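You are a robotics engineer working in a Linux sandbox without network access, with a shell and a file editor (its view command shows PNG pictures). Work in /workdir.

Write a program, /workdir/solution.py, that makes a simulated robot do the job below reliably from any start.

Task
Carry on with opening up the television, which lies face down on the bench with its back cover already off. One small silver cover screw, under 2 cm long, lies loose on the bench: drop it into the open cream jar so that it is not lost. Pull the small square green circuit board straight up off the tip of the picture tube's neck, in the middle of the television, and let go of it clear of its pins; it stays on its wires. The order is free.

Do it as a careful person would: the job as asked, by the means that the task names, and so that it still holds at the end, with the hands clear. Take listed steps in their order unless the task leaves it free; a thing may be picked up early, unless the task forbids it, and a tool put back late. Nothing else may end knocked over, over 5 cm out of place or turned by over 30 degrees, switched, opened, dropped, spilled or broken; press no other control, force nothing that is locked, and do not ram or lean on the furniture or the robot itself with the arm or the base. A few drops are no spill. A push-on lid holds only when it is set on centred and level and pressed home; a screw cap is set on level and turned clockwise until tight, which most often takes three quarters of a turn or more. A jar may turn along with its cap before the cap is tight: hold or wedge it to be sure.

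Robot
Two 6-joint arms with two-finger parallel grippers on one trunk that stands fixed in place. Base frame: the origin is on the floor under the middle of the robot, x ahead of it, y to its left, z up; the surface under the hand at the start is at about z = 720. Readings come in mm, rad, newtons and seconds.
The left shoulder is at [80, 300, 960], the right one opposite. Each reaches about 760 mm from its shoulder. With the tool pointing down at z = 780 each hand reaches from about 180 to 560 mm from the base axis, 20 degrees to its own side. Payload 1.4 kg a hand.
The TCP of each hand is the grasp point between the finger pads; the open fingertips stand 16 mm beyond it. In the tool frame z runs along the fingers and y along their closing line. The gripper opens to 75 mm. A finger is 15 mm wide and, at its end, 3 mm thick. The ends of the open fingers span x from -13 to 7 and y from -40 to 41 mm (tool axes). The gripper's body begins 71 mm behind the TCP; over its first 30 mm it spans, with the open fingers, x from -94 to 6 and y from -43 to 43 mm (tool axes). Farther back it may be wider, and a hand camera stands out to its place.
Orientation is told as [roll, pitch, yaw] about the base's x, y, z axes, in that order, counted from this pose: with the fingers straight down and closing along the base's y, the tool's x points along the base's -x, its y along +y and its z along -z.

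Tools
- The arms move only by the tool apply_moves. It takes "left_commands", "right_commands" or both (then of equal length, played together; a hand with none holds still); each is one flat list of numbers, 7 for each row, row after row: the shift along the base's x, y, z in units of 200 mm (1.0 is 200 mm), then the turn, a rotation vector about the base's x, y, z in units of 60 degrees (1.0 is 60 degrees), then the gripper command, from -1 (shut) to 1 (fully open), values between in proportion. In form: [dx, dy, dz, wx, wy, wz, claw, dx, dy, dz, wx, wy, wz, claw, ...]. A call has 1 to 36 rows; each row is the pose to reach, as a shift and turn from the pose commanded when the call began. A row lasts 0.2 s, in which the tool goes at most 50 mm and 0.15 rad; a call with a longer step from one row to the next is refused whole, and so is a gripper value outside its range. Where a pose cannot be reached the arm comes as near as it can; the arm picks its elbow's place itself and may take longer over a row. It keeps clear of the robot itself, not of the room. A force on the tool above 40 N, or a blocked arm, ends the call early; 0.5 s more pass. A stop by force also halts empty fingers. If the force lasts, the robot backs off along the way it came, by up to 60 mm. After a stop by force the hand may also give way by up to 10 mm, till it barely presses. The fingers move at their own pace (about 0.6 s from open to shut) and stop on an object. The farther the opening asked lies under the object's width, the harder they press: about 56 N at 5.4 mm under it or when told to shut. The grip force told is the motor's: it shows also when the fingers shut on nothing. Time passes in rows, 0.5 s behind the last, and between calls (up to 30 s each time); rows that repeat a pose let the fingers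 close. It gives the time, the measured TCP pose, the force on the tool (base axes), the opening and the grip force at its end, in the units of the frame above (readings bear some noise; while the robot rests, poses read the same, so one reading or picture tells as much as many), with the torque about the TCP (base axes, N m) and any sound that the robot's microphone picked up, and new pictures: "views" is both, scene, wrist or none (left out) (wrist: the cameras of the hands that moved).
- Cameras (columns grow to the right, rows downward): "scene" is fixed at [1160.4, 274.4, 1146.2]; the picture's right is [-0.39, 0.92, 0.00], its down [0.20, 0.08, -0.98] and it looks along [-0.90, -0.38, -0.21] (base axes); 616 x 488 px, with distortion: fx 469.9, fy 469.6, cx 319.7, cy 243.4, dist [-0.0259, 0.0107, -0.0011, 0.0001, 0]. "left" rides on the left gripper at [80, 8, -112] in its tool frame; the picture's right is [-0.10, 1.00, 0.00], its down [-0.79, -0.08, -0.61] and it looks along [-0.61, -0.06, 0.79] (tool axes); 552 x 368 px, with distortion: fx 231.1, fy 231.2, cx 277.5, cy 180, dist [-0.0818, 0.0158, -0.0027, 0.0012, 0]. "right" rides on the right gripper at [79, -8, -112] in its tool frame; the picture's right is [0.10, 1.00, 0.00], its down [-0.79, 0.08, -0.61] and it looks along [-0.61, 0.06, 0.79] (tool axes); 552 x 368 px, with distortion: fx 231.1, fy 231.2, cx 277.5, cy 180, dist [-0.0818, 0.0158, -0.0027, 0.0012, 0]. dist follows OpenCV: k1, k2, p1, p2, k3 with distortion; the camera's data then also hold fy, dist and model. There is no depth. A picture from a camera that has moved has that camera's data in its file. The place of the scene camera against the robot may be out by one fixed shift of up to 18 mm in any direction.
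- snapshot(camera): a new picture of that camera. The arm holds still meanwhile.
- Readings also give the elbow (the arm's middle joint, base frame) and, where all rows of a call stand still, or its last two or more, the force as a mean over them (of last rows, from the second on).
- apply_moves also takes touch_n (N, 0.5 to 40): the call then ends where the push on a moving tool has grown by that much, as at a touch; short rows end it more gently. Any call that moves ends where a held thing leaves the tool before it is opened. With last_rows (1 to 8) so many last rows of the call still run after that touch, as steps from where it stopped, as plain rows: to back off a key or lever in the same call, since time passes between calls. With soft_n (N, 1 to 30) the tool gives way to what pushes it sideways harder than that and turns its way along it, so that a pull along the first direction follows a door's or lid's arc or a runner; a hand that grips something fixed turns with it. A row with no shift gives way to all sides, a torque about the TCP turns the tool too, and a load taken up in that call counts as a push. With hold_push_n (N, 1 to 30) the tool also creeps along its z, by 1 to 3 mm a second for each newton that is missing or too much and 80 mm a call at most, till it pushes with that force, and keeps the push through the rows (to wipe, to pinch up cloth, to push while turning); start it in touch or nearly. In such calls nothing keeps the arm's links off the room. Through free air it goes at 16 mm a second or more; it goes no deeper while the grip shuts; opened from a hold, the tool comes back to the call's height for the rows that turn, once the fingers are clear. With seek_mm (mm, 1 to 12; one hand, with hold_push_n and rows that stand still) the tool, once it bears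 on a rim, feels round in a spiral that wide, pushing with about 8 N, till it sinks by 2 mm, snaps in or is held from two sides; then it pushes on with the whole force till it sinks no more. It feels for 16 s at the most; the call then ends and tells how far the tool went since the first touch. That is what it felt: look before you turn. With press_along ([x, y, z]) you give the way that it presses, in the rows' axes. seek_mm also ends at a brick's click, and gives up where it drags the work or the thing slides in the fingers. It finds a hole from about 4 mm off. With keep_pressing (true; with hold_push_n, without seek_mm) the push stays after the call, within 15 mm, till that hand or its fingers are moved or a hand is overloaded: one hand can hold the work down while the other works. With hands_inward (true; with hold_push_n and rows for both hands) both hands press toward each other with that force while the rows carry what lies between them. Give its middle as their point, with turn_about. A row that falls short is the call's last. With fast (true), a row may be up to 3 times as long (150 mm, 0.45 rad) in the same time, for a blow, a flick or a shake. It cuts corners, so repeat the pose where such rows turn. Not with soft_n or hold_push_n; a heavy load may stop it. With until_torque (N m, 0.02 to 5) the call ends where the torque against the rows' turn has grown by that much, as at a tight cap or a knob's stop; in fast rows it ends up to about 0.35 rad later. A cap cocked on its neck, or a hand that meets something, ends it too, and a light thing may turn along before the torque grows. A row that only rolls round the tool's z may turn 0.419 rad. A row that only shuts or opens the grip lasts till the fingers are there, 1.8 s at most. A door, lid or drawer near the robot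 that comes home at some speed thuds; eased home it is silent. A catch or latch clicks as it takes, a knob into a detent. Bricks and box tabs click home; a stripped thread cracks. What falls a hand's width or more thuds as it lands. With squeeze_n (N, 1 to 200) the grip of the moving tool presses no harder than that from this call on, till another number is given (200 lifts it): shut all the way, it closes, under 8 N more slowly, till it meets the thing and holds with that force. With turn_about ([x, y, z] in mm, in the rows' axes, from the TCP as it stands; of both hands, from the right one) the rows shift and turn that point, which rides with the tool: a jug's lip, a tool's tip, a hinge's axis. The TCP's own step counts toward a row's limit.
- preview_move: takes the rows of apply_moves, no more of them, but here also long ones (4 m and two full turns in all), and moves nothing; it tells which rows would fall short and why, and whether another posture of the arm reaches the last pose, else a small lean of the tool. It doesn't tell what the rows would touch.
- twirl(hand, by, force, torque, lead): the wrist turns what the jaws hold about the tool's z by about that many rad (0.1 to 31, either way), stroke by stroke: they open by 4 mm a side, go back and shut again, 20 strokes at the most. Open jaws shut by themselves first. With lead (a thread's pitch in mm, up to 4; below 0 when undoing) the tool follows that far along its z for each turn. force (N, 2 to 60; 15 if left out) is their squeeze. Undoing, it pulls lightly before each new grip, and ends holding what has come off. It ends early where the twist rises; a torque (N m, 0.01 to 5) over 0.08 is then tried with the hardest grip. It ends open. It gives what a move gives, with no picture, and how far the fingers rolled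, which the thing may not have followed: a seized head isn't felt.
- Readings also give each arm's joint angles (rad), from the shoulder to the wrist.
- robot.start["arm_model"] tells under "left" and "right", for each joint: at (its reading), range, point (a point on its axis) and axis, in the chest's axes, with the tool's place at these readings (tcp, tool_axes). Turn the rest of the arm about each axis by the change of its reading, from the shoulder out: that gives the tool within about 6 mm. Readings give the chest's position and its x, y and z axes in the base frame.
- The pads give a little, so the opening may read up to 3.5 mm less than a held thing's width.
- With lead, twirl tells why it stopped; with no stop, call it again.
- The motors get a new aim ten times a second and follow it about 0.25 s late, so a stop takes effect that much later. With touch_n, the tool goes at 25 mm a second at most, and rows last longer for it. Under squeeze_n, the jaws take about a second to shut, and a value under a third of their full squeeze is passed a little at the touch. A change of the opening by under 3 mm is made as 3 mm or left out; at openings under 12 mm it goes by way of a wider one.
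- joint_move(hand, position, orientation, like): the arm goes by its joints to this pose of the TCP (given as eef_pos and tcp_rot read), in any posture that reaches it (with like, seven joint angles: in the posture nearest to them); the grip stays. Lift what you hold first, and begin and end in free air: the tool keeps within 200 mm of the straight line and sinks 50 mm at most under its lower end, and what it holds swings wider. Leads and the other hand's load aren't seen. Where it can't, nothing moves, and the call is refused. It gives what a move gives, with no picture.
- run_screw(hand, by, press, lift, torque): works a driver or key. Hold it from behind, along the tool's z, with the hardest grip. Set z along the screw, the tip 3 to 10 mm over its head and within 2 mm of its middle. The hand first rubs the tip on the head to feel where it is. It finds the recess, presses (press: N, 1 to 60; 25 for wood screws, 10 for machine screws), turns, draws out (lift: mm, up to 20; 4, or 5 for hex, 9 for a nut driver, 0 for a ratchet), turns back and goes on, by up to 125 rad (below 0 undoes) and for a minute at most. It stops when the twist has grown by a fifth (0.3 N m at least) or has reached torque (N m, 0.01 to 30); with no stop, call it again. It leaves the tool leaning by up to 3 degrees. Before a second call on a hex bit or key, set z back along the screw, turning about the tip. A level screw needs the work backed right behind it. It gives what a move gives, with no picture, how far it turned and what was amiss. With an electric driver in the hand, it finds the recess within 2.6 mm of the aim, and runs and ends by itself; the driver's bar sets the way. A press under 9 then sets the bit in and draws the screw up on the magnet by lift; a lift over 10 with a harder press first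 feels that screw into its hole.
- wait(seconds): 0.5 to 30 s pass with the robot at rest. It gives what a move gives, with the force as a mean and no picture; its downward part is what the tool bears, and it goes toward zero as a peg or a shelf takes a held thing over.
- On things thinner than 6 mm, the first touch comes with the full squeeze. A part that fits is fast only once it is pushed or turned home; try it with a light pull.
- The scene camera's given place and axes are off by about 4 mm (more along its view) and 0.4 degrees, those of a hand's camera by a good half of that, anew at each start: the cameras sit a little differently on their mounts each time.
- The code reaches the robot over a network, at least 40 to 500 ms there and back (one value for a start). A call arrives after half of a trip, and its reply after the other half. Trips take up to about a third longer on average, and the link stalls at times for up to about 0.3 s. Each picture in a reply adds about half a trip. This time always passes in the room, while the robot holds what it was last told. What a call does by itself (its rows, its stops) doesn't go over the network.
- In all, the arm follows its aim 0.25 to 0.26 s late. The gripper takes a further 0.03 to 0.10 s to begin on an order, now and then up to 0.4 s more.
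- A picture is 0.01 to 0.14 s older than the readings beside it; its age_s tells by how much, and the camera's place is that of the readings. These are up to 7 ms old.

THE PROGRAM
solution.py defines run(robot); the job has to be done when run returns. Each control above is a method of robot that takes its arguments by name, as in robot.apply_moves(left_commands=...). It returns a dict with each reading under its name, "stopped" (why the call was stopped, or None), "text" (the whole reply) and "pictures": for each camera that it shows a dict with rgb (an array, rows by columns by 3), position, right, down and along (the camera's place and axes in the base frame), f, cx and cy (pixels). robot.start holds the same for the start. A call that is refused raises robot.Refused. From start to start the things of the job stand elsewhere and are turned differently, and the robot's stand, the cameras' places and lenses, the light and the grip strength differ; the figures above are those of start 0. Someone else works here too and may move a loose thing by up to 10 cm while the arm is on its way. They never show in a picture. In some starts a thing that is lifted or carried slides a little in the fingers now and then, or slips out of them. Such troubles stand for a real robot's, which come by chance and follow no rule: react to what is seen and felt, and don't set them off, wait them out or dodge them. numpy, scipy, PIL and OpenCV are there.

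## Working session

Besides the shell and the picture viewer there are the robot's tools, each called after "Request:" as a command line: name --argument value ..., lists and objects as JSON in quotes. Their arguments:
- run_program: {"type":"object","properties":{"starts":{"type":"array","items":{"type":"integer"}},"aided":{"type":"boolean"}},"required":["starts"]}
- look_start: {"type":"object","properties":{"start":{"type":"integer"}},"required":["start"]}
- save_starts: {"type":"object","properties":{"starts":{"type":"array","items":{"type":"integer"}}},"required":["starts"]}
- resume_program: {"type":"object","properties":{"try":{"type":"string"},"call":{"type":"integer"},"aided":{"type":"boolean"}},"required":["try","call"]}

Start 0 reads:
t: 0.0
left_eef_pos: [397.3, 302.3, 885.6]
left_tcp_rot: [0.007, -0.002, -0.002]
left_ft_force: [-0.2, 0.2, -0.2]
left_ft_torque: [0.03, 0.01, -0.02]
left_finger_gap: 75.0
left_grip_force: 0.1
left_joint angles: [-0.003, 0.466, 0.0, 1.627, 1.047, 1.578, -0.005]
left_elbow: [198.1, 300.0, 1195.9]
right_eef_pos: [394.8, -301.1, 884.7]
right_tcp_rot: [0.0, 0.008, 0.002]
right_ft_force: [0.5, -0.3, 0.3]
right_ft_torque: [0.02, 0.01, -0.02]
right_finger_gap: 75.0
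right_grip_force: 0.1
right_joint angles: [-0.003, 0.468, 0.0, 1.628, 1.054, 1.571, -0.003]
right_elbow: [198.8, -299.8, 1195.9]
chest position: [0.1, 0.1, 960.0]
chest axes: [[1.0, 0.0, 0.0], [0.0, 1.0, 0.0], [0.0, 0.0, 1.0]]
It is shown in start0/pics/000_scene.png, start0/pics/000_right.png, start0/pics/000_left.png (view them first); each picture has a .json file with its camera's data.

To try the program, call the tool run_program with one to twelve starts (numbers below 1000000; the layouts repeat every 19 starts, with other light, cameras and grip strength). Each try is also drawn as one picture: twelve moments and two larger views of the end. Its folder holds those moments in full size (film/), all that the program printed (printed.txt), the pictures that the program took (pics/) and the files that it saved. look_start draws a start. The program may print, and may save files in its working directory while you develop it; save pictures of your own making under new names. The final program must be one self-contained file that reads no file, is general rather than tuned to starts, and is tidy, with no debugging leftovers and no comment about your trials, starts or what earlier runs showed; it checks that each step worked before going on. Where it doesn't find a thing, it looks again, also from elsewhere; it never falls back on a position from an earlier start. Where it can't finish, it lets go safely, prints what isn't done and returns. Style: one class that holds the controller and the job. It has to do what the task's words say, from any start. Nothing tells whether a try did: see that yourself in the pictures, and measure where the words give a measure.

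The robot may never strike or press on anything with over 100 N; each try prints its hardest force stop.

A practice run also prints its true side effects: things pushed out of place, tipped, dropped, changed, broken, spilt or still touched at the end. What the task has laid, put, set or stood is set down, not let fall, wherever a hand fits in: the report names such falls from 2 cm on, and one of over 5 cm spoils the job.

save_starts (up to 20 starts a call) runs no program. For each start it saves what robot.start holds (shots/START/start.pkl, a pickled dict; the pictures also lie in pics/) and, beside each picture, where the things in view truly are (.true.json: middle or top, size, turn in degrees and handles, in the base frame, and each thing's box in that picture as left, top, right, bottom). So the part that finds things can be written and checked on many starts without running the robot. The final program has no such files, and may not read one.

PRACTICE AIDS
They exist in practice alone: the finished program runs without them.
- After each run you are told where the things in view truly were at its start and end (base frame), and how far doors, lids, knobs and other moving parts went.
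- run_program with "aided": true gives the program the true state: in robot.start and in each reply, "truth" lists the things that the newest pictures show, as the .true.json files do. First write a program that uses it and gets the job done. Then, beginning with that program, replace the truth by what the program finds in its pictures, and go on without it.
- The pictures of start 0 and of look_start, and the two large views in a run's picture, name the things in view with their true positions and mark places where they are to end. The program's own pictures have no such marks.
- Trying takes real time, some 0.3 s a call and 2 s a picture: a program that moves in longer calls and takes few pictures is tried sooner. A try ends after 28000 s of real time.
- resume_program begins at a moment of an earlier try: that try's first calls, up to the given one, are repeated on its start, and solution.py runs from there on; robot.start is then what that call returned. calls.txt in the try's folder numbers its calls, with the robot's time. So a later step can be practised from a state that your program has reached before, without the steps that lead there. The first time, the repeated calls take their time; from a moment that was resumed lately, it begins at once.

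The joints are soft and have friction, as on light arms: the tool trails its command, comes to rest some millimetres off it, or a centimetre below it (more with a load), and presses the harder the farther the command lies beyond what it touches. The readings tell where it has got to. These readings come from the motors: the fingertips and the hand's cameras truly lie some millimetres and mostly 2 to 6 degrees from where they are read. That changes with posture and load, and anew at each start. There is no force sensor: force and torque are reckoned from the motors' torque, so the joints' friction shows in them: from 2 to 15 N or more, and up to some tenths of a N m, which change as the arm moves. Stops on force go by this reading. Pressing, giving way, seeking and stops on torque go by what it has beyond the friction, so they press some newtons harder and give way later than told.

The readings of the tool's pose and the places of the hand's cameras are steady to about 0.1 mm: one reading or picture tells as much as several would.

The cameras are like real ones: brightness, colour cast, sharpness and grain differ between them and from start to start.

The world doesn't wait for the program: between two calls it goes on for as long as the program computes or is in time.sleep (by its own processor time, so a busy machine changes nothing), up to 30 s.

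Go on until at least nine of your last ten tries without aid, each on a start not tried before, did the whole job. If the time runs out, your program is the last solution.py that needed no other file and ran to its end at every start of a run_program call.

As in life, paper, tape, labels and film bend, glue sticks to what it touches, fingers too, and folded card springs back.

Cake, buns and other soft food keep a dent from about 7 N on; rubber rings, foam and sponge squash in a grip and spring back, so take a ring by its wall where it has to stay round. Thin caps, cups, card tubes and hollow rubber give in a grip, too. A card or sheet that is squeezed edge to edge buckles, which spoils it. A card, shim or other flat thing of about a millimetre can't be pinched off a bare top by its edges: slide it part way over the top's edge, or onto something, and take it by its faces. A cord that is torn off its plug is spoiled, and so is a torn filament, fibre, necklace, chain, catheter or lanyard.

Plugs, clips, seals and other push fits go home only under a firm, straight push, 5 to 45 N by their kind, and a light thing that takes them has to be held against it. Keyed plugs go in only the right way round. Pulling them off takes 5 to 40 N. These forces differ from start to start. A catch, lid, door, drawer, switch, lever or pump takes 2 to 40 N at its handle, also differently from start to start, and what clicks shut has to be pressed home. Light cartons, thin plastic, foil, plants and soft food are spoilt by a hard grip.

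```bash
cd /workdir; ls -laR . | head -50; cat start0/pics/*.json; nproc; python3 -V; pip list 2>/dev/null
```

```text
.:
total 16
drwxr-xr-x  4 agent agent 4096 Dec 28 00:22 .
drwxr-xr-x 22 root  root  4096 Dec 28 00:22 ..
drwxr-xr-x  2 agent agent 4096 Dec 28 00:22 pics
drwxr-xr-x  3 agent agent 4096 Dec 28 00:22 start0

./pics:
total 8
drwxr-xr-x 2 agent agent 4096 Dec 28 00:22 .
drwxr-xr-x 4 agent agent 4096 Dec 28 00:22 ..

./start0:
total 12
drwxr-xr-x 3 agent agent 4096 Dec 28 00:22 .
drwxr-xr-x 4 agent agent 4096 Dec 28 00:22 ..
drwxr-xr-x 2 agent agent 4096 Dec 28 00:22 pics

./start0/pics:
total 996
drwxr-xr-x 2 agent agent   4096 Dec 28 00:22 .
drwxr-xr-x 3 agent agent   4096 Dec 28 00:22 ..
-rw-r--r-- 1 agent agent    275 Jan  1  1970 000_left.json
-rw-r--r-- 1 agent agent 282724 Jan  1  1970 000_left.png
-rw-r--r-- 1 agent agent    275 Jan  1  1970 000_right.json
-rw-r--r-- 1 agent agent 313327 Jan  1  1970 000_right.png
-rw-r--r-- 1 agent agent    275 Jan  1  1970 000_scene.json
-rw-r--r-- 1 agent agent 394629 Jan  1  1970 000_scene.png
{"position": [317.0, 308.8, 998.4], "right": [0.0978, 0.9952, 0.0047], "down": [0.7863, -0.0801, 0.6126], "along": [0.6101, -0.0561, -0.7904], "f": 231.1, "cx": 277.5, "cy": 180.0, "fy": 231.2, "dist": [-0.0818, 0.0158, -0.0027, 0.0012, 0], "model": "radial", "age_s": 0.024}{"position": [315.8, -309.5, 997.0], "right": [-0.1005, 0.9949, -0.001], "down": [0.7929, 0.0807, 0.6041], "along": [0.6011, 0.0599, -0.7969], "f": 231.1, "cx": 277.5, "cy": 180.0, "fy": 231.2, "dist": [-0.0818, 0.0158, -0.0027, 0.0012, 0], "model": "radial", "age_s": 0.027}{"position": [1160.4, 274.4, 1146.2], "right": [-0.3932, 0.9194, 0.0], "down": [0.1963, 0.084, -0.9769], "along": [-0.8982, -0.3842, -0.2135], "f": 469.9, "cx": 319.7, "cy": 243.4, "fy":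 469.6, "dist": [-0.0259, 0.0107, -0.0011, 0.0001, 0], "model": "radial", "age_s": 0.036}2
Python 3.13.15
```

View /workdir/start0/pics/000_scene.png

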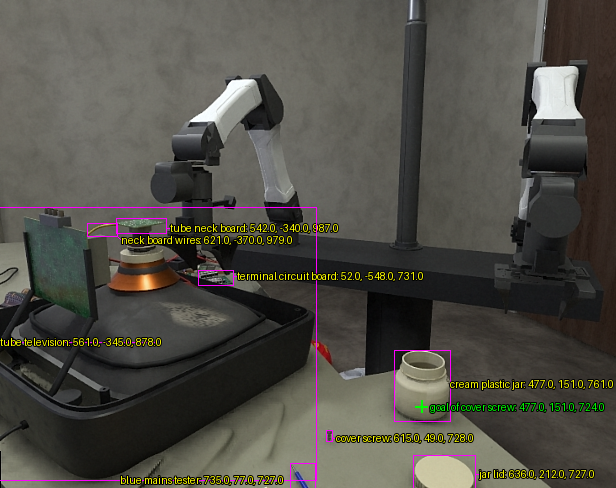

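View /workdir/start0/pics/000_right.png

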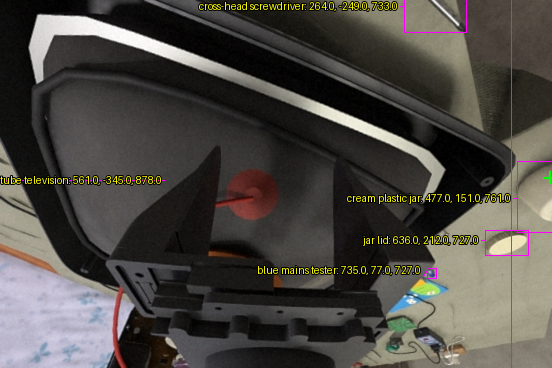

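View /workdir/start0/pics/000_left.png

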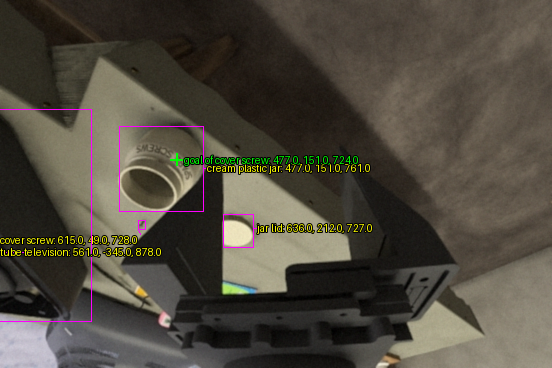

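Request:
save_starts --starts '[0,1,2,3,4,5,6,7,8,9,10,11,12,13,14,15,16,17,18]'

```text
shots/0: start.pkl, pics/000_scene.true.json, pics/000_right.true.json, pics/000_left.true.json
shots/1: start.pkl, pics/000_scene.true.json, pics/000_right.true.json, pics/000_left.true.json
shots/2: start.pkl, pics/000_scene.true.json, pics/000_right.true.json, pics/000_left.true.json
shots/3: start.pkl, pics/000_scene.true.json, pics/000_right.true.json, pics/000_left.true.json
shots/4: start.pkl, pics/000_scene.true.json, pics/000_right.true.json, pics/000_left.true.json
shots/5: start.pkl, pics/000_scene.true.json, pics/000_right.true.json, pics/000_left.true.json
shots/6: start.pkl, pics/000_scene.true.json, pics/000_right.true.json, pics/000_left.true.json
shots/7: start.pkl, pics/000_scene.true.json, pics/000_right.true.json, pics/000_left.true.json
shots/8: start.pkl, pics/000_scene.true.json, pics/000_right.true.json, pics/000_left.true.json
shots/9: start.pkl, pics/000_scene.true.json, pics/000_right.true.json, pics/000_left.true.json
shots/10: start.pkl, pics/000_scene.true.json, pics/000_right.true.json, pics/000_left.true.json
shots/11: start.pkl, pics/000_scene.true.json, pics/000_right.true.json, pics/000_left.true.json
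shots/12: start.pkl, pics/000_scene.true.json, pics/000_right.true.json, pics/000_left.true.json
shots/13: start.pkl, pics/000_scene.true.json, pics/000_right.true.json, pics/000_left.true.json
shots/14: start.pkl, pics/000_scene.true.json, pics/000_right.true.json, pics/000_left.true.json
shots/15: start.pkl, pics/000_scene.true.json, pics/000_right.true.json, pics/000_left.true.json
shots/16: start.pkl, pics/000_scene.true.json, pics/000_right.true.json, pics/000_left.true.json
shots/17: start.pkl, pics/000_scene.true.json, pics/000_right.true.json, pics/000_left.true.json
shots/18: start.pkl, pics/000_scene.true.json, pics/000_right.true.json, pics/000_left.true.json
```

Request:
look_start --start 1

```text
t: 0.0
left_eef_pos: [396.7, 303.1, 884.7]
left_tcp_rot: [0.007, 0.002, 0.0]
left_ft_force: [-0.2, -0.1, 0.3]
left_ft_torque: [0.02, 0.01, 0.0]
left_finger_gap: 75.0
left_grip_force: 0.0
left_joint angles: [-0.005, 0.466, 0.0, 1.628, 1.047, 1.578, -0.005]
left_elbow: [199.0, 300.9, 1196.0]
right_eef_pos: [306.2, -299.4, 884.1]
right_tcp_rot: [0.005, -0.004, 0.005]
right_ft_force: [0.2, -0.4, 0.2]
right_ft_torque: [0.04, 0.0, -0.01]
right_finger_gap: 75.0
right_grip_force: 0.1
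right_joint angles: [0.0, 0.14, 0.0, 2.065, 0.934, 1.566, -0.005]
right_elbow: [117.1, -300.1, 1220.9]
chest position: [0.2, -0.1, 959.9]
chest axes: [[1.0, 0.0, 0.0], [0.0, 1.0, 0.0], [0.0, 0.0, 1.0]]
pictures: runs/002_start1/pics/000_scene.png, runs/002_start1/pics/000_right.png, runs/002_start1/pics/000_left.png
```

```bash
cd /workdir; ls -R shots/0 runs; cat shots/0/pics/000_scene.true.json; python3 -c "
import pickle
d=pickle.load(open('shots/0/start.pkl','rb'))
for k,v in d.items():
    if k=='pictures':
        for c,p in v.items(): print(c,{a:(b if a!='rgb' else b.shape) for a,b in p.items()})
    else: print(k,repr(v))
"; python3 -c "import scipy,cv2,numpy,PIL;print(scipy.__version__,cv2.__version__,numpy.__version__,PIL.__version__)"; python3 -c "import matplotlib"; python3 -c "import torch";  python3 -c "import sklearn"; which gcc g++ cc; free -g
```

```text
runs:
002_start1

runs/002_start1:
pics

runs/002_start1/pics:
000_left.json
000_left.png
000_right.json
000_right.png
000_scene.json
000_scene.png

shots/0:
pics
start.pkl

shots/0/pics:
000_left.json
000_left.png
000_left.true.json
000_right.json
000_right.png
000_right.true.json
000_scene.json
000_scene.png
000_scene.true.json
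{"time_s": 0.0, "things": [{"name": "cover screw", "centre": [615.0, 49.0, 728.0], "size": [8.0, 8.0, 17.0], "yaw": -45.0, "tilt": 1, "foot_top_z": [720.0, 737.0], "box": [326, 430, 332, 441]}, {"name": "screw jar", "top": [477.0, 151.0, 724.0], "size": [58.0, 58.0], "yaw": -130.0}, {"name": "tube neck board", "centre": [542.0, -340.0, 987.0], "size": [64.0, 60.0, 15.0], "yaw": -104.0, "tilt": 0, "foot_top_z": [980.0, 994.0], "box": [116, 218, 166, 233]}, {"name": "tube television", "centre": [561.0, -345.0, 878.0], "size": [486.0, 460.0, 316.0], "yaw": -104.0, "tilt": 0, "foot_top_z": [720.0, 1036.0], "box": [-1, 207, 316, 480]}, {"name": "cream plastic jar", "centre": [477.0, 151.0, 761.0], "size": [84.0, 84.0, 83.0], "yaw": -130.0, "tilt": 0, "foot_top_z": [720.0, 803.0], "box": [394, 350, 450, 421]}, {"name": "cross-head screwdriver", "centre": [264.0, -249.0, 733.0], "size": [261.0, 29.0, 29.0], "yaw": 69.0, "tilt": 1, "foot_top_z": [715.0, 750.0]}, {"name": "neck board wires", "centre": [621.0, -370.0, 979.0], "corners": [[684.0, -367.0, 992.0], [640.0, -332.0, 978.0], [567.0, -367.0, 994.0], [597.0, -407.0, 977.0]], "top_z": 994.0, "box": [87, 223, 117, 236]}, {"name": "jar lid", "centre": [636.0, 212.0, 727.0], "size": [72.0, 71.0, 15.0], "yaw": -135.0, "tilt": 0, "foot_top_z": [720.0, 735.0], "box": [413, 455, 475, 497]}, {"name": "blue mains tester", "centre": [735.0, 77.0, 727.0], "size": [142.0, 16.0, 15.0], "yaw": -132.0, "tilt": 41, "foot_top_z": [716.0, 738.0], "box": [290, 463, 315, 498]}, {"name": "terminal circuit board", "centre": [52.0, -548.0, 731.0], "size": [88.0, 94.0, 22.0], "yaw": -41.0, "tilt": 0, "foot_top_z": [720.0, 742.0], "box": [198, 270, 233, 285]}]}stopped None
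text 't: 0.0\nleft_eef_pos: [397.3, 302.3, 885.6]\nleft_tcp_rot: [0.007, -0.002, -0.002]\nleft_ft_force: [-0.2, 0.2, -0.2]\nleft_ft_torque: [0.03, 0.01, -0.02]\nleft_finger_gap: 75.0\nleft_grip_force: 0.1\nleft_joint angles: [-0.003, 0.466, 0.0, 1.627, 1.047, 1.578, -0.005]\nleft_elbow: [198.1, 300.0, 1195.9]\nright_eef_pos: [394.8, -301.1, 884.7]\nright_tcp_rot: [0.0, 0.008, 0.002]\nright_ft_force: [0.5, -0.3, 0.3]\nright_ft_torque: [0.02, 0.01, -0.02]\nright_finger_gap: 75.0\nright_grip_force: 0.1\nright_joint angles: [-0.003, 0.468, 0.0, 1.628, 1.054, 1.571, -0.003]\nright_elbow: [198.8, -299.8, 1195.9]\nchest position: [0.1, 0.1, 960.0]\nchest axes: [[1.0, 0.0, 0.0], [0.0, 1.0, 0.0], [0.0, 0.0, 1.0]]'
t 0.0
left_eef_pos [397.3, 302.3, 885.6]
left_tcp_rot [0.007, -0.002, -0.002]
left_ft_force [-0.2, 0.2, -0.2]
left_ft_torque [0.03, 0.01, -0.02]
left_finger_gap 75.0
left_grip_force 0.1
left_joint angles [-0.003, 0.466, 0.0, 1.627, 1.047, 1.578, -0.005]
left_elbow [198.1, 300.0, 1195.9]
right_eef_pos [394.8, -301.1, 884.7]
right_tcp_rot [0.0, 0.008, 0.002]
right_ft_force [0.5, -0.3, 0.3]
right_ft_torque [0.02, 0.01, -0.02]
right_finger_gap 75.0
right_grip_force 0.1
right_joint angles [-0.003, 0.468, 0.0, 1.628, 1.054, 1.571, -0.003]
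right_elbow [198.8, -299.8, 1195.9]
chest position [0.1, 0.1, 960.0]
chest axes [[1.0, 0.0, 0.0], [0.0, 1.0, 0.0], [0.0, 0.0, 1.0]]
scene {'position': array([1160.4,  274.4, 1146.2]), 'right': array([-0.3932,  0.9194,  0.    ]), 'down': array([ 0.1963,  0.084 , -0.9769]), 'along': array([-0.8982, -0.3842, -0.2135]), 'f': 469.9, 'cx': 319.7, 'cy': 243.4, 'fy': 469.6, 'dist': array([-0.0259,  0.0107, -0.0011,  0.0001,  0.    ]), 'model': 'radial', 'age_s': 0.036, 'rgb': (488, 616, 3)}
right {'position': array([ 315.8, -309.5,  997. ]), 'right': array([-0.1005,  0.9949, -0.001 ]), 'down': array([0.7929, 0.0807, 0.6041]), 'along': array([ 0.6011,  0.0599, -0.7969]), 'f': 231.1, 'cx': 277.5, 'cy': 180.0, 'fy': 231.2, 'dist': array([-0.0818,  0.0158, -0.0027,  0.0012,  0.    ]), 'model': 'radial', 'age_s': 0.027, 'rgb': (368, 552, 3)}
left {'position': array([317. , 308.8, 998.4]), 'right': array([0.0978, 0.9952, 0.0047]), 'down': array([ 0.7863, -0.0801,  0.6126]), 'along': array([ 0.6101, -0.0561, -0.7904]), 'f': 231.1, 'cx': 277.5, 'cy': 180.0, 'fy': 231.2, 'dist': array([-0.0818,  0.0158, -0.0027,  0.0012,  0.    ]), 'model': 'radial', 'age_s': 0.024, 'rgb': (368, 552, 3)}
arm_model {'left': {'at': [-0.00279, 0.46548, 0.0, 1.62682, 1.04772, 1.57725, -0.00506], 'range': [[-2.58309, 3.01942], [-1.53589, 2.05949], [0.0, 0.0], [0.03491, 3.05433], [-1.53589, 1.53589], [0.03491, 3.10669], [-2.05949, 2.05949]], 'point': [[60.0, 300.0, -40.9], [80.0, 300.0, 0.0], [80.0, 300.0, 0.0], [198.5, 300.4, 235.9], [440.8, 301.0, 165.9], [480.4, 301.1, 92.0], [441.0, 301.3, 56.6]], 'axis': [[0.0, 0.0, -1.0], [-0.0027, 1.0, 0.0], [0.0, 0.0, 0.0], [-0.0027, 1.0, 0.0], [-0.0027, 1.0, 0.0], [1.0, 0.0027, 0.0016], [-0.0016, -0.0064, 1.0]], 'slides': [False, False, False, False, False, False, False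], 'tcp': [397.2, 302.2, -74.5], 'tool_axes': [[-1.0, 0.0023, -0.0016], [0.0023, 1.0, 0.0064], [0.0016, 0.0064, -1.0]]}, 'right': {'at': [-0.00314, 0.46827, 0.0, 1.62839, 1.05418, 1.57097, -0.00419], 'range': [[-2.58309, 3.01942], [-1.53589, 2.05949], [0.0, 0.0], [0.03491, 3.05433], [-1.53589, 1.53589], [0.03491, 3.10669], [-2.05949, 2.05949]], 'point': [[60.0, -300.0, -40.9], [80.0, -300.0, 0.0], [80.0, -300.0, 0.0], [199.2, -300.4, 235.6], [441.2, -301.2, 164.5], [480.0, -301.3, 90.1], [440.1, -301.2, 55.2]], 'axis': [[0.0, 0.0, 1.0], [0.0031, 1.0, 0.0], [0.0, 0.0, 0.0], [0.0031, 1.0, 0.0], [0.0031, 1.0, 0.0], [-1.0, 0.0031, 0.0095], [-0.0095, -0.0002, -1.0]], 'slides': [False, False, False, False, False, False, False], 'tcp': [394.9, -301.3, -75.4], 'tool_axes': [[-1.0, -0.0011, 0.0095], [-0.0011, 1.0, -0.0002], [-0.0095, -0.0002, -1.0]]}}
1.16.1 4.12.0 2.3.5 12.3.0
               total        used        free      shared  buff/cache   available
Mem:               3           0           3           0           0           3
Swap:              0           0           0Traceback (most recent call last):
  File "<string>", line 1, in <module>
    import matplotlib
ModuleNotFoundError: No module named 'matplotlib'
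Traceback (most recent call last):
  File "<string>", line 1, in <module>
    import torch
ModuleNotFoundError: No module named 'torch'
Traceback (most recent call last):
  File "<string>", line 1, in <module>
    import sklearn
ModuleNotFoundError: No module named 'sklearn'
which: no gcc in (/usr/local/sbin:/usr/local/bin:/usr/sbin:/usr/bin:/sbin:/bin)
which: no g++ in (/usr/local/sbin:/usr/local/bin:/usr/sbin:/usr/bin:/sbin:/bin)
which: no cc in (/usr/local/sbin:/usr/local/bin:/usr/sbin:/usr/bin:/sbin:/bin)
```

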